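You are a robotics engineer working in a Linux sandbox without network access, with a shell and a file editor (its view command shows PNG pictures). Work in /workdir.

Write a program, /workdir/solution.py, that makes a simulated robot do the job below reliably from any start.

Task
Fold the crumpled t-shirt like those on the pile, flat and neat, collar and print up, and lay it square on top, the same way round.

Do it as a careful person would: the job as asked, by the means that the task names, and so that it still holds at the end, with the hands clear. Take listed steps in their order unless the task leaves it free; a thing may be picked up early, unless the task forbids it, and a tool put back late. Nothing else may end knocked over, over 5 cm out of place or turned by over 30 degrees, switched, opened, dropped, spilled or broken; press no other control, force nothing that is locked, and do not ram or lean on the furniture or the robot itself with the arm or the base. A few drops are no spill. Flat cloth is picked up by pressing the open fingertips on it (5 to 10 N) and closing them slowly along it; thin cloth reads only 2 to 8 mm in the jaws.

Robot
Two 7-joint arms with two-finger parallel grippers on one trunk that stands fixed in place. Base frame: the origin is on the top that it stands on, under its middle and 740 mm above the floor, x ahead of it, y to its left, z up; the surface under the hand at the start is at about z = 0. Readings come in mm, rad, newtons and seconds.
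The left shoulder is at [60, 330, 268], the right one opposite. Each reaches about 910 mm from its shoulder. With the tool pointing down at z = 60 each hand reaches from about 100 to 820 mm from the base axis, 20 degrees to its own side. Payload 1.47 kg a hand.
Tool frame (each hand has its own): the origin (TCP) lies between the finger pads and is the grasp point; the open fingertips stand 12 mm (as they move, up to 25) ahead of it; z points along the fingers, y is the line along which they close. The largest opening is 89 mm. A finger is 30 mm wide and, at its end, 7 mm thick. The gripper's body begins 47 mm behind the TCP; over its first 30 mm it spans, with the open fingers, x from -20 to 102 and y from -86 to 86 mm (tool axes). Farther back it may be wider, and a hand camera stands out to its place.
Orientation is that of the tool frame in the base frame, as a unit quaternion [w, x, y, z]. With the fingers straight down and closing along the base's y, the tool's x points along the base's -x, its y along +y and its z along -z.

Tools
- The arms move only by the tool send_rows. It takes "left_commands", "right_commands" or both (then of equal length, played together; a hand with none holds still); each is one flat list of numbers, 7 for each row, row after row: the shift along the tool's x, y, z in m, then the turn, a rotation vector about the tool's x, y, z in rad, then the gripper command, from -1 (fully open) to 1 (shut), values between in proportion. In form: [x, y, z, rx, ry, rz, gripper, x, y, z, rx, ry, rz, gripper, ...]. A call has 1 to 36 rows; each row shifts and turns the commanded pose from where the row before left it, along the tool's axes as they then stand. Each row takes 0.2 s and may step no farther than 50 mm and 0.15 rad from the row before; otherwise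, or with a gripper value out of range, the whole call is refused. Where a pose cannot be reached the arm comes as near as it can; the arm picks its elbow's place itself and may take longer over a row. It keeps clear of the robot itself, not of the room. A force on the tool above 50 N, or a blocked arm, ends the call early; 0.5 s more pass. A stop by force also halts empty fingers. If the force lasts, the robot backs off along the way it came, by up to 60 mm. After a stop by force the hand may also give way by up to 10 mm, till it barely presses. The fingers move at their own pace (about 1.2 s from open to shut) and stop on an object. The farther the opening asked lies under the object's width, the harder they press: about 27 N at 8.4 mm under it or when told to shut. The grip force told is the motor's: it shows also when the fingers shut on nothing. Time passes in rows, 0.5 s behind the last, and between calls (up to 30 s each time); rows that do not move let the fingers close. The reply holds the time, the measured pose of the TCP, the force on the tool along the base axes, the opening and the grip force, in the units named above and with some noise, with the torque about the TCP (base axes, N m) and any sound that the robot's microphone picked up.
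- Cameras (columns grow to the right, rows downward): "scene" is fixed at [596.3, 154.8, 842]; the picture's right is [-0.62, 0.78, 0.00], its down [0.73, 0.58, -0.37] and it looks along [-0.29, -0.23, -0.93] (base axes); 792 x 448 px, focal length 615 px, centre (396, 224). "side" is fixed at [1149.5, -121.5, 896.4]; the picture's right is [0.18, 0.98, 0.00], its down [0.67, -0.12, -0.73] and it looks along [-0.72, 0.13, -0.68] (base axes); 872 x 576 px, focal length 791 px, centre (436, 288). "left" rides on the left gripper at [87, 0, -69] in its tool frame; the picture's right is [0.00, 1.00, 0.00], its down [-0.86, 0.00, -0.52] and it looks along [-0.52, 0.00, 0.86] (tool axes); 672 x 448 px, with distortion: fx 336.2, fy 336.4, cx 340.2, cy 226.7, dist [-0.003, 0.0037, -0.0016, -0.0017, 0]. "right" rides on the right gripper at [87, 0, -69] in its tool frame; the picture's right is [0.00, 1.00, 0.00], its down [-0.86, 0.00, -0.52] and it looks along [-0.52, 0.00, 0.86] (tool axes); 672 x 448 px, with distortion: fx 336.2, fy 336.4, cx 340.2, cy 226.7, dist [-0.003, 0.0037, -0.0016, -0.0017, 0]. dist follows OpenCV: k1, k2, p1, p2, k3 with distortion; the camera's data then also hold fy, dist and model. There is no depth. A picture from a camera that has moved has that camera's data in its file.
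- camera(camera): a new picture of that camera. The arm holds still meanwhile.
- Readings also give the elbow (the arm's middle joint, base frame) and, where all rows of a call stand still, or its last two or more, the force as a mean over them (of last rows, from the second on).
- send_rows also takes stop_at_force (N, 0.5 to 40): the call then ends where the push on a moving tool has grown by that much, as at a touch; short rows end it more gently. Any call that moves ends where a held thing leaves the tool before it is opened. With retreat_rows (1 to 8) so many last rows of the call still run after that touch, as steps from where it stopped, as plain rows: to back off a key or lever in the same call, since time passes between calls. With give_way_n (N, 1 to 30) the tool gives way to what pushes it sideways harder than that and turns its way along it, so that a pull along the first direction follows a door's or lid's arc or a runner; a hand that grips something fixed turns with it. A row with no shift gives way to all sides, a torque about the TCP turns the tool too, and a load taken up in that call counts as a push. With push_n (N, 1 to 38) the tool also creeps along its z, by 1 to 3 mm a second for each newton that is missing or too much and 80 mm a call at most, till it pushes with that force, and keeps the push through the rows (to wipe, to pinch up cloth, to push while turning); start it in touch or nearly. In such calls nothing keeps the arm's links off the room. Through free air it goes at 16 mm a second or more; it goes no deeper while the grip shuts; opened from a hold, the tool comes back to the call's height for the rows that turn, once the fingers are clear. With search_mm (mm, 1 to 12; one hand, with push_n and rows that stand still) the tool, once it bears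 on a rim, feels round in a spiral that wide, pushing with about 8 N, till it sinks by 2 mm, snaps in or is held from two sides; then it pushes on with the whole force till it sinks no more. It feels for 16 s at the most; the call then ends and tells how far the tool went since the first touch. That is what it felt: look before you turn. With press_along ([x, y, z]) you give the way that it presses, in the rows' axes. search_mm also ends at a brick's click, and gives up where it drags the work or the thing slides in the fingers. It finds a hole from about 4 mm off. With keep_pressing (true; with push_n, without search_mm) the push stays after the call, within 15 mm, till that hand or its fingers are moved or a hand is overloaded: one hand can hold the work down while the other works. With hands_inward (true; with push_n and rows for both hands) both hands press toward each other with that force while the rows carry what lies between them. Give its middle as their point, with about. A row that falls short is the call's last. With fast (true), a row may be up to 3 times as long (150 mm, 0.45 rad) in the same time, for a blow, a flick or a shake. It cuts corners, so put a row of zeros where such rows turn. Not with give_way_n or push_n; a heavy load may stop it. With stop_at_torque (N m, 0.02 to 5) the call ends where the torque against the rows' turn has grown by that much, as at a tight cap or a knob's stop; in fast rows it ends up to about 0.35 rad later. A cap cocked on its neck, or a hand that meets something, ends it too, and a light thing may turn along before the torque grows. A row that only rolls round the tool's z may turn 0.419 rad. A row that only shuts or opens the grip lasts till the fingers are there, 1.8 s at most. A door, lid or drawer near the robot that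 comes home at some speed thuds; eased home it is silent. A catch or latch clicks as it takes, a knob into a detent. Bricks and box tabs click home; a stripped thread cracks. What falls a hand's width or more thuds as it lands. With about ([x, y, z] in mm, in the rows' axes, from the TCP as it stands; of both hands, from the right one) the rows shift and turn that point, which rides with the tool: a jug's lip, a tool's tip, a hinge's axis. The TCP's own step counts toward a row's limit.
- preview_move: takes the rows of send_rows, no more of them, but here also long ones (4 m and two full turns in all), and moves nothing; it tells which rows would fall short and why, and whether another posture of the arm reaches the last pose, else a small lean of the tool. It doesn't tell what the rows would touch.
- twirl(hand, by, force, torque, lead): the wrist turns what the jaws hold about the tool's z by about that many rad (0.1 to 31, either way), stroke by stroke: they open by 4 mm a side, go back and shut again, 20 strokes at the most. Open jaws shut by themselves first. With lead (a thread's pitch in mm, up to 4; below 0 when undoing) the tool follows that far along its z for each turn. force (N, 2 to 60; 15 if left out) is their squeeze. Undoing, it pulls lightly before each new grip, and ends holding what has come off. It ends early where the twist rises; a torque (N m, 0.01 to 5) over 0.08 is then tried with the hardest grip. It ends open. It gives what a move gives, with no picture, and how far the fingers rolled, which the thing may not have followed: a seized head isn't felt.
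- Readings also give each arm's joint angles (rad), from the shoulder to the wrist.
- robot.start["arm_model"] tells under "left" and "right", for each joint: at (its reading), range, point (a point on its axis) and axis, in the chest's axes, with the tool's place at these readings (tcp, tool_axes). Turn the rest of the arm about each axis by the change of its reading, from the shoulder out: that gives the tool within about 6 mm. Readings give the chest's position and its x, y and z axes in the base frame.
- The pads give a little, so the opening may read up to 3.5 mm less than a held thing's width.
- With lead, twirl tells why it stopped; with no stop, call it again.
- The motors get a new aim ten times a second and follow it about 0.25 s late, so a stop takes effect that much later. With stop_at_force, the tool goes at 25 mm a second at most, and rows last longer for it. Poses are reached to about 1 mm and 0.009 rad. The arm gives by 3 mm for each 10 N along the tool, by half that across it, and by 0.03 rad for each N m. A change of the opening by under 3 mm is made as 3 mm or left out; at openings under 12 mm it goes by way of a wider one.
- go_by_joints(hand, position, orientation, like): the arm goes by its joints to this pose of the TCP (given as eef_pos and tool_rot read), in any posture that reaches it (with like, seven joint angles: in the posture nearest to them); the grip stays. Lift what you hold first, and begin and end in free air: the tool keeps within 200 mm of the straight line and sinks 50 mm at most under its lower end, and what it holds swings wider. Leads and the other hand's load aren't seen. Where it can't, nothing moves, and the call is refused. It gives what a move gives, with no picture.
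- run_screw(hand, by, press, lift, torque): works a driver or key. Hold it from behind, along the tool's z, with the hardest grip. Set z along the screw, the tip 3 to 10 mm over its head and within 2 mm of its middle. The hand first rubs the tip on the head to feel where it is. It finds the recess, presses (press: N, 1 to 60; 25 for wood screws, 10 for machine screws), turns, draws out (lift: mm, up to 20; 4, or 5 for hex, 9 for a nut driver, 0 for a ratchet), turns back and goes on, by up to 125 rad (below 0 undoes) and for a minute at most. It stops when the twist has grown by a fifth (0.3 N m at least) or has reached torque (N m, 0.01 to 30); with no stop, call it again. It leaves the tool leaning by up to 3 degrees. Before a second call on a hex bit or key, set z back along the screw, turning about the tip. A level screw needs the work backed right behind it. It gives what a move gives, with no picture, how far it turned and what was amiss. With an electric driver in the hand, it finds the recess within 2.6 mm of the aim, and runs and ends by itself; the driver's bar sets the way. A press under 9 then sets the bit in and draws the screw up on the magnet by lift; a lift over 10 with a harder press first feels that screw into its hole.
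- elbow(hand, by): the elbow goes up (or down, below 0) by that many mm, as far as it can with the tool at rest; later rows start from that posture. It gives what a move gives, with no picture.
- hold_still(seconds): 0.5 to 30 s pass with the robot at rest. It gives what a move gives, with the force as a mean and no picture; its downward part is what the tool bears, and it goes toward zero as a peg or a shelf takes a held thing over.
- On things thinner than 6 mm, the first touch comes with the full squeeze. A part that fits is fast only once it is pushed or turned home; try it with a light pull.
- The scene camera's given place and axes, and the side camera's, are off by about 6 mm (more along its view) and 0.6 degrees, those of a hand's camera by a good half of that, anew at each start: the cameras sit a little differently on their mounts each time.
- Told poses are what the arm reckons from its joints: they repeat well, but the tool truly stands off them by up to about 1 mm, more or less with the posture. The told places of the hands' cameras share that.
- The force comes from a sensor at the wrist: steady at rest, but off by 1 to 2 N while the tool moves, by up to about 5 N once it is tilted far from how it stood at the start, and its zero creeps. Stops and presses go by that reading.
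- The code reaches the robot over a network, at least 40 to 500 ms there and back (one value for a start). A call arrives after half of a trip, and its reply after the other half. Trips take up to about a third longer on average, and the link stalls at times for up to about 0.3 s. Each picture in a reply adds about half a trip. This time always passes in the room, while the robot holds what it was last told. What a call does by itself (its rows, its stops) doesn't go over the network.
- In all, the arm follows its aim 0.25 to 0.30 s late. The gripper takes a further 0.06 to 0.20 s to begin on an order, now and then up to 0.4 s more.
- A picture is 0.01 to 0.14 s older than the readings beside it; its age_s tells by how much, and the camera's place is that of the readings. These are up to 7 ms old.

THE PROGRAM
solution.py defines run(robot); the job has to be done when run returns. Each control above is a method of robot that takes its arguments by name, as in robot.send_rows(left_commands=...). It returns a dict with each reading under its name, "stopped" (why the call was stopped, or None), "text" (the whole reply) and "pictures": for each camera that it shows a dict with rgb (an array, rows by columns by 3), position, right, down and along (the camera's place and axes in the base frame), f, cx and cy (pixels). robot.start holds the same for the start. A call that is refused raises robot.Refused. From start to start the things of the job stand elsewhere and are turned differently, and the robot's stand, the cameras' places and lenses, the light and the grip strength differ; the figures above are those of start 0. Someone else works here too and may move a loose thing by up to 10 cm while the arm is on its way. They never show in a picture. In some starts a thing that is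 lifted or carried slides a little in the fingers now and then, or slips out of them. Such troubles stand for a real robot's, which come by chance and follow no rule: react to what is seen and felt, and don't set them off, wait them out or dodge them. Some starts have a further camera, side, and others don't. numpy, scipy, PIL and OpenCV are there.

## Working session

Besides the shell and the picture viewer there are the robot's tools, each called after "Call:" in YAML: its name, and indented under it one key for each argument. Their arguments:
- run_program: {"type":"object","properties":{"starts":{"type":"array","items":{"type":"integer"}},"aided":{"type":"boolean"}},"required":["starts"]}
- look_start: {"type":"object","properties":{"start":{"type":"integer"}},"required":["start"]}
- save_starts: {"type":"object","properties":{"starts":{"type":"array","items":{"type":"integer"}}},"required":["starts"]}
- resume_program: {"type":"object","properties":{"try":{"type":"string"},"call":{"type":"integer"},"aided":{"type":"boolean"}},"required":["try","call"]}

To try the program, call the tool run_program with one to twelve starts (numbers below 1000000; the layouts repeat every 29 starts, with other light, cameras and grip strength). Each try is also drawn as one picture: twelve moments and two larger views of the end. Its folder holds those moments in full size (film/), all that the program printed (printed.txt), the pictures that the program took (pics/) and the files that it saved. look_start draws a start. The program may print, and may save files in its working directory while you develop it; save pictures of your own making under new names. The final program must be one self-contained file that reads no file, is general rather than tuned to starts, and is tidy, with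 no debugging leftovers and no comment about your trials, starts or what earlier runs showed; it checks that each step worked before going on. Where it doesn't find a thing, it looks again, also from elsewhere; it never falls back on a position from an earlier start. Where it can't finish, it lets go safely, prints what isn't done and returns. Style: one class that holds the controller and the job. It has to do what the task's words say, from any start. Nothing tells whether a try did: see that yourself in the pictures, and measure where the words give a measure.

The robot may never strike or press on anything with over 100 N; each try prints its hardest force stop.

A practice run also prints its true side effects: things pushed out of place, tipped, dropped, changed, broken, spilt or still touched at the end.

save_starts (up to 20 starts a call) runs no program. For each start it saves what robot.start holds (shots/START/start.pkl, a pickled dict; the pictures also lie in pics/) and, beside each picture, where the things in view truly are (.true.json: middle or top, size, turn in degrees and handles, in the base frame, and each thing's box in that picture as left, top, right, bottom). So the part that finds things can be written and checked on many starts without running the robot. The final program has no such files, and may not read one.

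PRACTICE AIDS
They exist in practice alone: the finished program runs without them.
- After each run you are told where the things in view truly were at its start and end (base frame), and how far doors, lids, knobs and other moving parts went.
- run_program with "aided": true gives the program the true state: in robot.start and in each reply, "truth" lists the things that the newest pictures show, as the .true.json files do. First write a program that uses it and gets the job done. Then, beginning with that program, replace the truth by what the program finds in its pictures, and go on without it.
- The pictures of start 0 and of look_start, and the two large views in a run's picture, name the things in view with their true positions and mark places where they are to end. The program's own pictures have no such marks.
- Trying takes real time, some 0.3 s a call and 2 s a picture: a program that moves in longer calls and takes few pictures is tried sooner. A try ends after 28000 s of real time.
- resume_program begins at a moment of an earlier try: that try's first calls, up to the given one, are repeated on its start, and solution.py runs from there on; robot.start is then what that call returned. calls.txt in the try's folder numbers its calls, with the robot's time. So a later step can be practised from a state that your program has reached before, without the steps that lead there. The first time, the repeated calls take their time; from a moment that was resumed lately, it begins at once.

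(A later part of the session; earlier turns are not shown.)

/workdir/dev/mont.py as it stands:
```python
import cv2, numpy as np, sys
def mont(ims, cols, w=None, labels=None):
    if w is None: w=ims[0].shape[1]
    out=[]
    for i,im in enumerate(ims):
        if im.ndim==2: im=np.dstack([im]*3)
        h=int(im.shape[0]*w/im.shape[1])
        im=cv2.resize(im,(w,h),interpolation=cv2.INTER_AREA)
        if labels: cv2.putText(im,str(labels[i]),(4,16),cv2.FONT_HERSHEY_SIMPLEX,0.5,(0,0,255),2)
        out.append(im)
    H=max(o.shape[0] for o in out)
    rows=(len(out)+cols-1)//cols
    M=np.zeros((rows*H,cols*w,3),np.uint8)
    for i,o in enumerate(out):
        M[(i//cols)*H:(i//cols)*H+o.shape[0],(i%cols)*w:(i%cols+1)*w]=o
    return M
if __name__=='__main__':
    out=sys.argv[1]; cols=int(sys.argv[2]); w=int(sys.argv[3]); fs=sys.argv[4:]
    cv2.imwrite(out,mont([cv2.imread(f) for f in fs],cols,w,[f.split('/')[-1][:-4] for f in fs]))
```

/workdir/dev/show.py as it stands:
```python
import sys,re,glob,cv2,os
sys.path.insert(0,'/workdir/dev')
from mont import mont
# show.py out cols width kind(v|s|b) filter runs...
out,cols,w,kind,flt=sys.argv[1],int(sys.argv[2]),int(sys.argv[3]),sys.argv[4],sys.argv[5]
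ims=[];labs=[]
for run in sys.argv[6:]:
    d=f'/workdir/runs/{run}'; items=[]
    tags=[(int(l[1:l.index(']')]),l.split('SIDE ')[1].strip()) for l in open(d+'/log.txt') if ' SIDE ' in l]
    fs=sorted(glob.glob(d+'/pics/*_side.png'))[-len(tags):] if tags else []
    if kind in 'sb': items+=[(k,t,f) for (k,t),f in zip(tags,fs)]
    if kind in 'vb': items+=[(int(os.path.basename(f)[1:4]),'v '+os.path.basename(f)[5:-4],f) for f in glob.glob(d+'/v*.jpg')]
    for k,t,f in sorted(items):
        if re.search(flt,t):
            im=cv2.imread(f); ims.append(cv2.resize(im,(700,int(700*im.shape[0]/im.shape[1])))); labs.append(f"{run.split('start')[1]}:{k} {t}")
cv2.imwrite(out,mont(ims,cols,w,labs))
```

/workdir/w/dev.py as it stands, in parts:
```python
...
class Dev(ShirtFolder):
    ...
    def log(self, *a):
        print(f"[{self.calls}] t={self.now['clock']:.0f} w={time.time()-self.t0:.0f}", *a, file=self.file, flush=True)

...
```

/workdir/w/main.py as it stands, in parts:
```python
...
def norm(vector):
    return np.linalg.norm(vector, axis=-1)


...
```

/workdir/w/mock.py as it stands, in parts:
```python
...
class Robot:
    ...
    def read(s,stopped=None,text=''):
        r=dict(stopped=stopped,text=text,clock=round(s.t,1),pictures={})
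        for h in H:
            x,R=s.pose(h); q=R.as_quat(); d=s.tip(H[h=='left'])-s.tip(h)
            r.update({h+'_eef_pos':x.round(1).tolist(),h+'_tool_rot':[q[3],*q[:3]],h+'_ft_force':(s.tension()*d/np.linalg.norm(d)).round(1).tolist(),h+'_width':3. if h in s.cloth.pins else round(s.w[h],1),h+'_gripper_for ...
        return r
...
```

View /tmp/a.png

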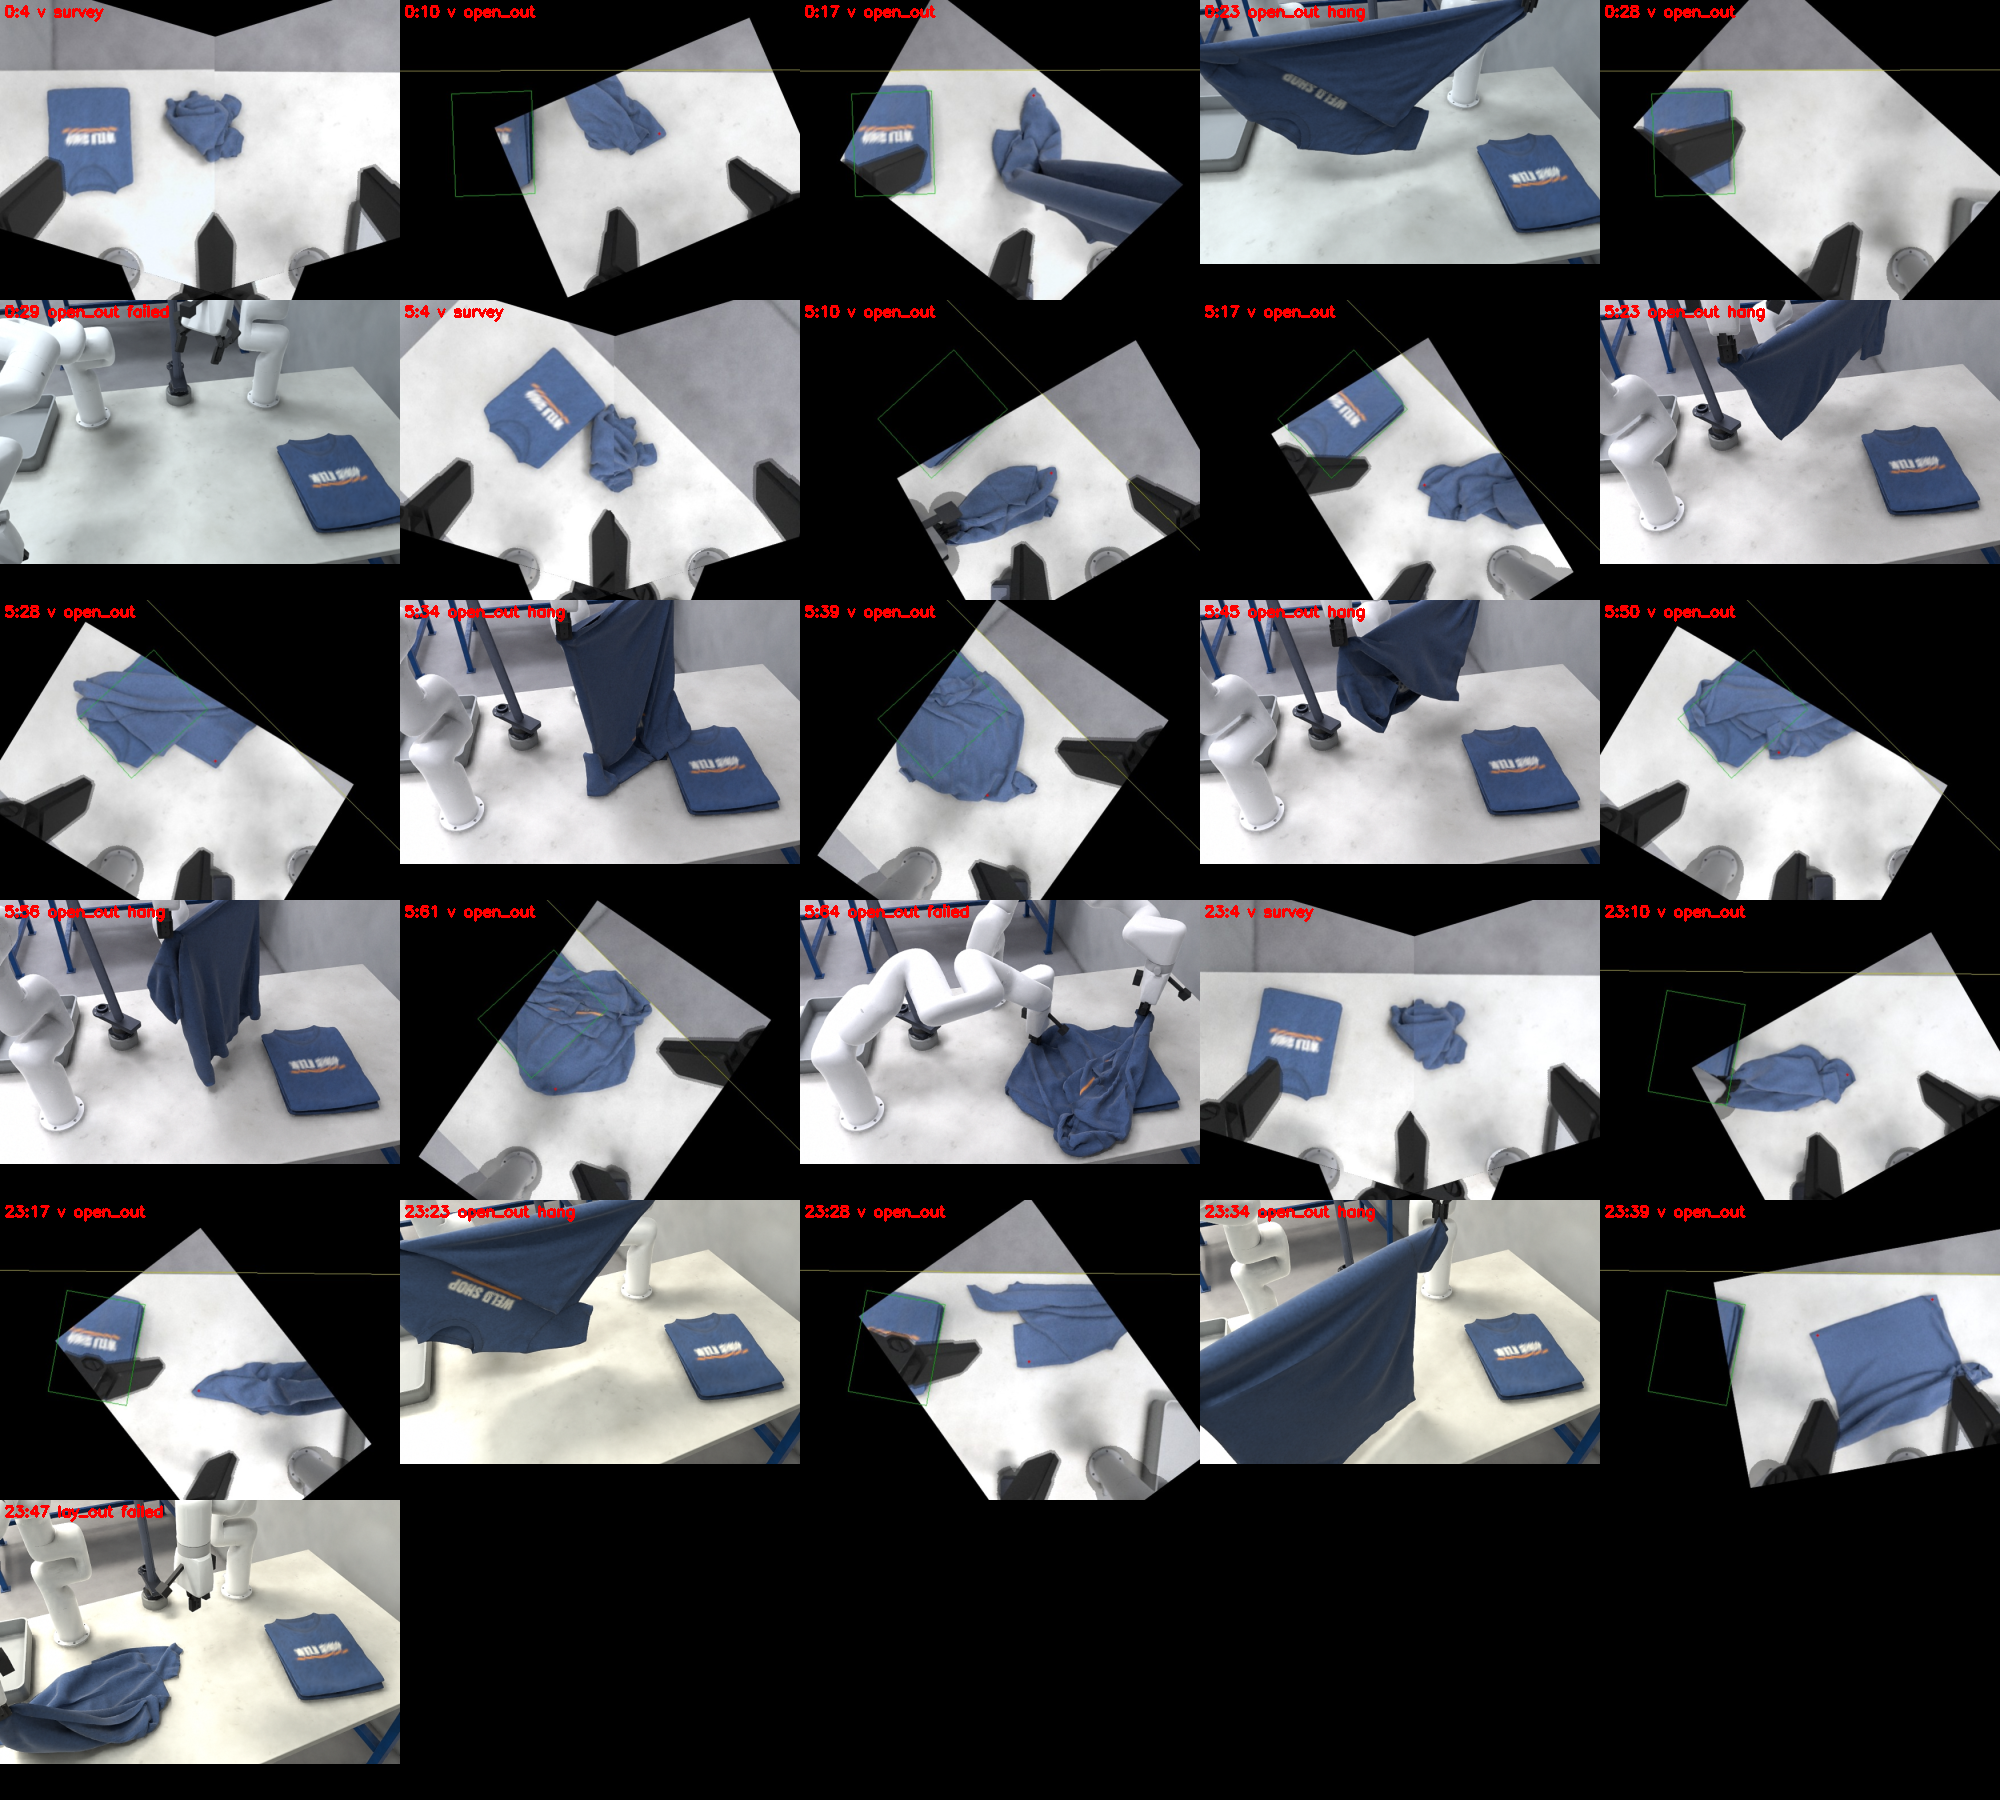

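```bash
cd /workdir; cat > /tmp/h.py <<'E'
import glob,re,json,sys,numpy as np
N=['H0','H1','S2','S3','N']
for f in sorted(glob.glob(f'runs/{sys.argv[1]}_*/log.txt')):
    L=open(f).read().split('\n'); print(f); tips={}; w={}; T=None
    for i,l in enumerate(L):
        m=re.findall(r'\|(\w) \[(-?\d+), (-?\d+), (-?\d+).*?\] w=([\d.]+)',l)
        for h,x,y,z,ww in m: tips[h]=np.array([int(x),int(y),int(z)]); w[h]=float(ww)
        if ' truth ' in l:
            c=json.loads(l[l.index('[['):l.index(']]')+2]); n=json.loads(l[l.index(']]')+3:l.index('{')]); T=np.array(c+[n])
        def near(p,flat=False):
            d=np.linalg.norm((T-p)[:,:2 if flat else 3],axis=1); k=np.argsort(d); return f'{N[k[0]]}:{d[k[0]]:.0f}/{N[k[1]]}:{d[k[1]]:.0f}'
        if 'PINCH' in l:
            for h,x,y in re.findall(r"'(\w)': \((-?\d+), (-?\d+)\)",l.split('}')[0]): print('   ',l.split(' w=')[0],'pinch',h,(x,y),near(np.array([int(x),int(y),0])))
        if 'SIDE' in l and 'hang' in l: print('   ',l.split(' w=')[0],'HANG',*[f'{h} {near(tips[h])} w={w[h]}' for h in 'lr'],'span %.0f'%np.linalg.norm(tips['l']-tips['r']),'z',T[:,2])
        if 'FAILED' in l or 'FIND_HEM' in l or '====' in l: print('   ',l[:130])
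E
python3 /tmp/h.py 012
```

```text
runs/012_start0/log.txt
    [0] t=0 w=0 ===== survey
    [4] t=8 w=10 ===== open_out
    [10] t=26 pinch r ('532', '-158') S2:2/N:85
    [17] t=54 pinch l ('666', '-68') H0:14/S3:204
    [23] t=76 HANG l H0:6/H1:428 w=3.5 r S2:8/N:307 w=5.1 span 746 z [530 237 531 118 259]
    [28] t=88 w=1142    FIND_HEM None
    [28] t=88 w=1142 FAILED the shirt is not in sight
    [29] t=88 w=1149 ===== recover
runs/012_start13/log.txt
    [0] t=0 w=0 ===== survey
    [12] t=21 w=30 ===== open_out
    [22] t=38 w=268 FAILED a hand fell short of its goal
    [23] t=38 w=274 ===== recover
    [24] t=39 w=291 ===== open_out
    [34] t=51 w=493 FAILED a hand fell short of its goal
    [35] t=51 w=498 ===== recover
    [36] t=52 w=511 ===== open_out
    [45] t=62 w=626 FAILED a hand fell short of its goal
    [46] t=62 w=631 ===== recover
    [47] t=63 w=645 ===== open_out
    [55] t=72 w=743 FAILED a hand fell short of its goal
    [56] t=72 w=747 ===== recover
    [57] t=73 w=758 ===== open_out
    [65] t=81 w=851 FAILED a hand fell short of its goal
    [66] t=81 w=858 ===== recover
runs/012_start14/log.txt
    [0] t=0 w=0 ===== survey
    [4] t=7 w=13 ===== open_out
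    [10] t=28 pinch r ('389', '-171') S3:15/H0:46
    [17] t=52 pinch l ('270', '-116') H1:53/S2:63
    [20] t=67 w=882 FAILED the cloth left the left hand
    [21] t=67 w=885 ===== recover
    [22] t=69 w=902 ===== open_out
    [26] t=84 pinch l ('264', '-136') H1:29/S2:50
    [32] t=108 HANG l S2:25/H1:31 w=4.1 r S3:9/N:353 w=4.1 span 682 z [264 520 533 530 442]
    [37] t=118 w=1472    FIND_HEM None
    [37] t=118 pinch l ('580', '142') H0:35/S2:179
    [43] t=142 HANG l S2:227/N:328 w=4.8 r S3:9/N:347 w=4.1 span 524 z [107 192 313 531 324]
    [48] t=152 w=1888    FIND_HEM None
    [48] t=152 pinch r ('458', '191') H0:33/N:154
    [54] t=172 HANG l S2:231/N:332 w=4.3 r H0:31/H1:394 w=4.3 span 500 z [517 268 312  84 215]
    [59] t=183 w=2329    FIND_HEM None
    [59] t=183 pinch l ('443', '147') S3:32/H1:113
    [65] t=204 HANG l S3:32/N:346 w=2.8 r H0:30/H1:356 w=4.3 span 539 z [522 224   9 523 189]
    [70] t=214 w=2569    FIND_HEM None
    [70] t=214 pinch r ('360', '262') S2:139/N:168
    [72] t=227 w=2698 FAILED the hem doesn't come to lie flat
    [73] t=227 w=2703 ===== recover
runs/012_start17/log.txt
    [0] t=0 w=0 ===== survey
    [4] t=7 w=11 ===== open_out
    [10] t=25 pinch r ('571', '-145') S2:7/N:84
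    [17] t=47 pinch l ('626', '-38') H0:21/S3:202
    [23] t=70 HANG l H0:27/H1:333 w=4.4 r S2:4/N:286 w=6.4 span 656 z [525 277 537  93 266]
    [28] t=80 w=1067    FIND_HEM None
    [28] t=80 w=1067 FAILED the shirt is not in sight
    [29] t=80 w=1072 ===== recover
runs/012_start2/log.txt
    [0] t=0 w=0 ===== survey
    [4] t=8 w=13 ===== open_out
    [10] t=26 pinch r ('460', '-133') H1:12/S3:103
    [17] t=53 pinch l ('474', '39') S3:120/N:139
    [23] t=76 HANG l S3:136/N:200 w=3.6 r H1:25/H0:441 w=2.4 span 747 z [199 522 165 402 356]
    [28] t=87 w=1040    FIND_HEM None
    [28] t=87 pinch l ('476', '11') S2:15/H0:75
    [34] t=105 HANG l S2:13/N:345 w=3.6 r H1:27/H0:439 w=2.4 span 545 z [ 96 520 535   3 192]
    [39] t=116 w=1293    FIND_HEM None
    [39] t=116 pinch r ('392', '-45') H0:160/S3:271
    [45] t=136 HANG l S2:12/N:346 w=3.6 r H0:157/S3:365 w=4.1 span 660 z [384 219 535 188 251]
    [50] t=147 w=1566    FIND_HEM None
    [50] t=147 pinch l ('553', '-67') S3:12/H1:188
    [56] t=169 HANG l S3:17/N:356 w=4.3 r H0:166/S3:416 w=2.8 span 416 z [389 111  19 536 187]
    [61] t=180 w=1877    FIND_HEM None
    [61] t=180 pinch r ('382', '162') S2:80/N:189
    [63] t=194 w=2011 FAILED the hem doesn't come to lie flat
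    [64] t=194 w=2018 ===== recover
runs/012_start21/log.txt
    [0] t=0 w=0 ===== survey
    [4] t=7 w=11 ===== open_out
    [10] t=29 pinch r ('348', '-143') H1:18/H0:46
    [17] t=59 pinch l ('248', '-45') S3:38/N:179
    [23] t=84 HANG l S3:27/N:323 w=3.7 r H1:69/H0:367 w=3.1 span 740 z [288 467  77 511 241]
    [28] t=95 w=1140    FIND_HEM None
    [28] t=95 pinch l ('341', '-233') S2:17/H0:238
    [34] t=115 HANG l S2:16/N:342 w=4.1 r H1:75/H0:370 w=3.1 span 576 z [170 462 539  13 194]
    [39] t=125 w=1401    FIND_HEM None
    [39] t=125 pinch r ('338', '46') N:138/S3:159
    [45] t=147 HANG l S2:15/N:335 w=4.1 r N:163/S3:235 w=2.0 span 487 z [  2  58 540 304 492]
    [50] t=157 w=1687    FIND_HEM None
    [50] t=157 pinch l ('308', '76') H1:141/H0:145
    [56] t=179 HANG l H0:157/S3:341 w=3.1 r N:143/S3:228 w=2.0 span 499 z [380 178  81 402 419]
    [61] t=189 w=1954    FIND_HEM None
    [61] t=189 pinch r ('374', '81') S2:28/S3:209
    [63] t=206 w=2098 FAILED the hem doesn't come to lie flat
    [64] t=206 w=2104 ===== recover
runs/012_start23/log.txt
    [0] t=0 w=0 ===== survey
    [4] t=7 w=10 ===== open_out
    [10] t=24 pinch r ('387', '-116') S2:22/H1:88
    [17] t=46 pinch l ('332', '54') H0:28/S3:179
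    [23] t=66 HANG l H0:32/H1:435 w=3.6 r S2:18/N:346 w=3.6 span 747 z [549 252 531  87 218]
    [28] t=76 w=949    FIND_HEM None
    [28] t=76 pinch l ('434', '-53') S3:25/H1:177
    [34] t=100 HANG l S3:19/N:350 w=3.6 r S2:17/N:335 w=3.6 span 647 z [ 42  69 520 529 422]
    [39] t=109 w=1291    FIND_HEM [[(608, -206), '-162.0deg'], 229.0]
    [42] t=114 w=1322 ===== lay_out
    [42] t=114 pinch l ('525', '-12') H0:20/N:389
    [42] t=114 pinch r ('652', '-414') H1:29/S2:328
    [46] t=132 w=1446 FAILED the cloth left the left hand
    [47] t=132 w=1448 ===== recover
runs/012_start24/log.txt
    [0] t=0 w=0 ===== survey
    [4] t=7 w=10 ===== open_out
    [10] t=24 pinch r ('445', '-128') H1:22/H0:115
    [17] t=48 pinch l ('404', '-7') S3:94/N:135
    [23] t=69 HANG l S3:78/N:195 w=5.5 r H1:25/H0:410 w=3.2 span 677 z [225 519 152 459 346]
    [28] t=78 w=1026    FIND_HEM None
    [28] t=78 pinch l ('608', '489') S3:43/N:64
    [34] t=104 HANG l S3:106/N:199 w=7.2 r H1:25/H0:409 w=3.2 span 724 z [227 518 159 442 360]
    [39] t=113 w=1398    FIND_HEM None
    [39] t=113 pinch r ('410', '159') S2:41/H0:162
    [45] t=139 HANG l S3:112/N:220 w=4.0 r S2:24/N:331 w=3.6 span 526 z [  2  11 514 453 489]
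    [50] t=149 w=1729    FIND_HEM [[(287, 157), '-1.5deg'], 227.5]
    [50] t=149 pinch l ('302', '99') H1:160/H0:238
    [56] t=170 HANG l H1:181/H0:274 w=3.6 r S2:26/N:267 w=3.6 span 548 z [263 360 512   3 276]
    [61] t=179 w=2023    FIND_HEM None
    [61] t=179 pinch r ('320', '215') S3:19/H0:270
    [63] t=192 w=2131 FAILED the hem doesn't come to lie flat
    [64] t=192 w=2134 ===== recover
runs/012_start25/log.txt
    [0] t=0 w=0 ===== survey
    [4] t=8 w=13 ===== open_out
    [10] t=26 pinch r ('487', '-209') S2:8/N:147
    [17] t=51 pinch l ('634', '-67') H0:19/S3:185
    [23] t=73 HANG l H0:17/H1:416 w=4.0 r S2:6/N:352 w=4.0 span 746 z [545 252 533  94 223]
    [28] t=84 w=1090    FIND_HEM None
    [28] t=84 w=1090 FAILED the shirt is not in sight
    [29] t=84 w=1096 ===== recover
runs/012_start5/log.txt
    [0] t=0 w=0 ===== survey
    [4] t=7 w=12 ===== open_out
    [10] t=23 pinch r ('394', '-130') H1:15/H0:66
    [17] t=47 pinch l ('351', '-37') N:70/S3:87
    [23] t=69 HANG l N:50/S3:257 w=4.4 r H1:23/H0:406 w=2.8 span 673 z [170 542 225 281 488]
    [28] t=79 w=1018    FIND_HEM None
    [28] t=79 pinch l ('437', '-3') H0:22/S2:196
    [34] t=94 HANG l H0:20/H1:431 w=4.0 r H1:39/H0:457 w=2.4 span 460 z [532 547   1  32   3]
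    [39] t=104 w=1287    FIND_HEM None
    [39] t=104 pinch r ('317', '93') N:106/S2:153
    [45] t=126 HANG l H0:20/H1:408 w=3.6 r N:169/S2:220 w=3.2 span 596 z [533 209 326 204 379]
    [50] t=137 w=1609    FIND_HEM None
    [50] t=137 pinch l ('466', '124') S3:15/H1:107
    [56] t=151 HANG l S3:12/N:351 w=5.2 r N:187/S2:221 w=3.2 span 447 z [ 97  41 314 531 399]
    [61] t=161 w=1831    FIND_HEM None
    [61] t=161 pinch r ('338', '205') H0:83/H1:259
    [63] t=172 w=1927 FAILED the hem doesn't come to lie flat
    [64] t=172 w=1930 ===== recover
runs/012_start6/log.txt
    [0] t=0 w=0 ===== survey
    [4] t=8 w=12 ===== open_out
    [10] t=25 pinch r ('451', '-98') H1:19/H0:89
    [17] t=50 pinch l ('517', '20') S3:97/N:198
    [23] t=72 HANG l S3:91/N:217 w=5.3 r H1:23/H0:416 w=4.3 span 718 z [223 513 161 445 339]
    [28] t=82 w=1031    FIND_HEM None
    [28] t=82 pinch l ('413', '132') S2:20/H0:122
    [34] t=103 HANG l S2:15/N:330 w=3.6 r H1:24/H0:420 w=4.3 span 504 z [118 512 533  50 207]
    [39] t=113 w=1320    FIND_HEM [[(341, 181), '2.2deg'], 241.0]
    [39] t=113 pinch r ('346', '373') N:94/S3:185
    [45] t=128 HANG l S2:15/N:358 w=4.0 r N:93/S3:267 w=4.0 span 446 z [  2  36 532 274 515]
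    [50] t=138 w=1547    FIND_HEM None
    [50] t=138 pinch l ('299', '265') H1:121/H0:249
    [56] t=159 HANG l H1:152/H0:253 w=5.9 r N:84/S3:255 w=4.0 span 578 z [283 386 178 286 514]
    [61] t=169 w=1823    FIND_HEM None
    [61] t=169 pinch r ('503', '98') S2:10/S3:140
    [63] t=177 w=1894 FAILED the hem doesn't come to lie flat
    [64] t=177 w=1897 ===== recover
runs/012_start7/log.txt
    [0] t=0 w=0 ===== survey
    [4] t=7 w=12 ===== open_out
    [10] t=27 pinch r ('384', '-84') H1:7/S3:101
    [17] t=48 pinch l ('498', '23') S3:28/N:212
    [23] t=73 HANG l S3:21/N:333 w=4.0 r H1:32/H0:392 w=3.6 span 743 z [276 507  90 520 238]
    [28] t=83 w=1301    FIND_HEM None
    [28] t=83 pinch l ('334', '62') S2:20/H0:220
    [34] t=104 HANG l S2:12/N:344 w=3.6 r H1:33/H0:376 w=3.1 span 536 z [162 508 533  12 192]
    [39] t=113 w=1702    FIND_HEM None
    [39] t=113 pinch r ('311', '202') S3:131/N:257
    [43] t=133 w=1921 FAILED the cloth left the right hand
    [44] t=133 w=1925 ===== recover
```

```bash
cd /workdir; python3 dev/show.py /tmp/a.png 6 333 b open_out 012_start2 012_start21 012_start24 012_start6 012_start7; sed -n 8,22p runs/012_start13/log.txt | cut -c1-420; grep -A14 "= lay_out" runs/012_start23/log.txt | cut -c1-330
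```

```text
[4] t=7 w=11    FIND_PILE False
[5] t=10 w=13      go_b  |l [520, 199, 519, -16, 34, -10] w=88.8 F=[-0.2, -0.1, -0.2] q=[0.3, -0.4, 0.0, 1.8, 0.0, 1.1, 0.0] |r [390, -230, 520, 17, 34, 10] w=88.8 F=[1.0, 0.4, -1.5] q=[0.3, -0.8, 0.0, 2.0, 0.0, 1.3, -0.0]
[6] t=12 w=14      go_b  |l [520, 200, 520, -16, 35, -10] w=88.8 F=[-0.1, -0.1, -0.1] q=[0.3, -0.4, 0.0, 1.8, 0.0, 1.1, 0.0] |r [520, -200, 520, 16, 35, 10] w=88.8 F=[0.8, 0.3, -1.1] q=[0.3, -0.4, -0.0, 1.8, 0.0, 1.1, 0.0]
[7] t=12 w=15    truth [[562, 159, 2], [503, 56, 2], [613, 13, 1], [509, 155, 1]] [424, -51, 2] {'centre': [485.0, 84.0, 37.0], 'corners': [[389.0, 94.0, 57.0], [430.0, -60.0, 2.0], [606.0, -12.0, 1.0], [540.0, 230.0, 11.0]], 'top_z': 108.0, 'lies_open': 0.14}
[8] t=12 w=17    truth [[562, 159, 2], [503, 56, 2], [613, 13, 1], [509, 155, 1]] [424, -51, 2] {'centre': [485.0, 84.0, 37.0], 'corners': [[389.0, 94.0, 57.0], [430.0, -60.0, 2.0], [606.0, -12.0, 1.0], [540.0, 230.0, 11.0]], 'top_z': 108.0, 'lies_open': 0.14}
[8] t=12 w=17    PRINTS []
[8] t=12 w=17    FIND_PILE False
[9] t=17 w=22      go_b  |l [250, 260, 520, -20, 34, -13] w=88.8 F=[-0.4, 0.3, 0.1] q=[1.2, -0.7, -0.1, 1.7, 2.6, -1.6, -2.5] |r [520, -200, 520, 16, 35, 10] w=88.8 F=[0.7, 0.4, -1.1] q=[0.3, -0.4, -0.0, 1.8, -0.0, 1.1, 0.0]
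[10] t=21 w=26      go_b  |l [250, 260, 520, -20, 34, -13] w=88.8 F=[-0.2, 0.2, -0.2] q=[1.3, -0.7, -0.1, 1.7, 2.6, -1.6, -2.5] |r [250, -260, 520, 20, 34, 13] w=88.8 F=[0.8, 0.5, -0.7] q=[1.2, -0.7, -0.1, 1.7, 2.6, -1.6, -2.5]
[11] t=21 w=28    truth [[562, 159, 2], [503, 56, 2], [613, 13, 1], [509, 155, 1]] [424, -51, 2] {'centre': [485.0, 84.0, 37.0], 'corners': [[389.0, 94.0, 57.0], [430.0, -60.0, 2.0], [606.0, -12.0, 1.0], [540.0, 230.0, 11.0]], 'top_z': 108.0, 'lies_open': 0.14}
[12] t=21 w=29    truth [[562, 159, 2], [503, 56, 2], [613, 13, 1], [509, 155, 1]] [424, -51, 2] {'centre': [485.0, 84.0, 37.0], 'corners': [[389.0, 94.0, 57.0], [430.0, -60.0, 2.0], [606.0, -12.0, 1.0], [540.0, 230.0, 11.0]], 'top_z': 108.0, 'lies_open': 0.14}
[12] t=21 w=30    PRINTS [[(456, 457), '168.7deg']]
[12] t=21 w=30    FIND_PILE True
[12] t=21 w=30 ===== open_out
[13] t=27 w=45      send  |l [494, 80, 44, -30, 0, 0] w=58.0 F=[-0.2, 0.0, 1.8] q=[3.0, -1.3, -1.8, 1.4, 1.9, -1.4, -2.4] |r [378, -416, 470, -15, 30, -8] w=88.8 F=[0.9, 0.2, -0.8] q=[1.1, -0.6, -0.6, 1.7, 2.4, -1.5, -2.5]
[42] t=114 w=1322 ===== lay_out
[42] t=114 w=1323    PLAN [np.float64(40.7), [(480, -126), '14.0deg']]
[42] t=114 w=1323    PLAN [np.float64(89.3), [(432, -282), '-172.0deg']]
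[42] t=114 w=1323 PINCH {'l': (525, -12), 'r': (652, -414)} [np.float64(-72.0), {'l': (140, 18), 'r': (247, -413)}] {}
[43] t=117 w=1328      send  |l [525, -12, 16, -72, 0, 0] w=41.6 F=[-0.3, -0.5, 0.1] q=[0.3, 0.6, 0.4, 1.8, -0.3, 0.8, -0.4] |r [653, -414, 16, -72, 0, 0] w=41.6 F=[-0.3, 0.0, 0.5] q=[0.0, 0.7, -0.2, 1.7, 0.2, 0.8, 1.0]
[44] t=127 w=1406      send  |l [526, -14, 3, -72, 0, 0] w=7.6 F=[-1.6, 0.1, 7.6] q=[0.3, 0.7, 0.4, 1.8, -0.4, 0.8, -0.4] |r [655, -414, 3, -72, 0, 0] w=7.6 F=[-1.6, -0.2, 7.7] q=[0.0, 0.7, -0.2, 1.7, 0.2, 0.8, 1.0]
[45] t=130 w=1430      send  |l [439, -41, 293, -72, 0, 0] w=7.2 F=[0.0, 0.0, -0.2] q=[0.3, 0.2, 0.6, 1.6, -0.1, 1.4, -0.4] |r [569, -442, 296, -72, 0, 0] w=4.0 F=[-0.3, 0.1, 0.3] q=[0.1, 0.2, -0.3, 1.6, 0.0, 1.4, 1.0]
[46] t=132 w=1446      send stopped in row 2 (left hand): the held thing left the tool; the comman |l [428, -6, 294, -72, 0, 0] w=0.0 F=[0.1, -0.3, -0.1] q=[0.2, 0.1, 0.6, 1.7, -0.0, 1.4, -0.5] |r [581, -476, 294, -72, 0, 0] w=4.0 F=[0.2, 0.0, -0.5] q=[0.0, 0.2, -0.3, 1.5, 0.1, 1.4, 0.9]
[46] t=132 w=1446 FAILED the cloth left the left hand
[47] t=132 w=1448    truth [[474, -183, 35], [589, -494, 308], [369, -625, 8], [271, -16, 11]] [284, -313, 4] {'centre': [420.0, -328.0, 43.0], 'corners': [[264.0, -13.0, 24.0], [367.0, -643.0, 3.0], [592.0, -501.0, 286.0], [292.0, 3.0, 6.0]], 'top_z': 315.0, 'lies_open': 0.44}
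[47] t=132 w=1448 SIDE lay_out failed
[47] t=132 w=1448 ===== recover
[48] t=134 w=1461      send  |l [428, -5, 294, -72, 0, 0] w=88.7 F=[0.1, 0.0, 0.2] q=[0.2, 0.1, 0.6, 1.7, -0.0, 1.4, -0.5] |r [581, -476, 294, -72, 0, 0] w=4.0 F=[0.0, -0.1, 0.0] q=[0.0, 0.2, -0.3, 1.5, 0.1, 1.4, 0.9]
```

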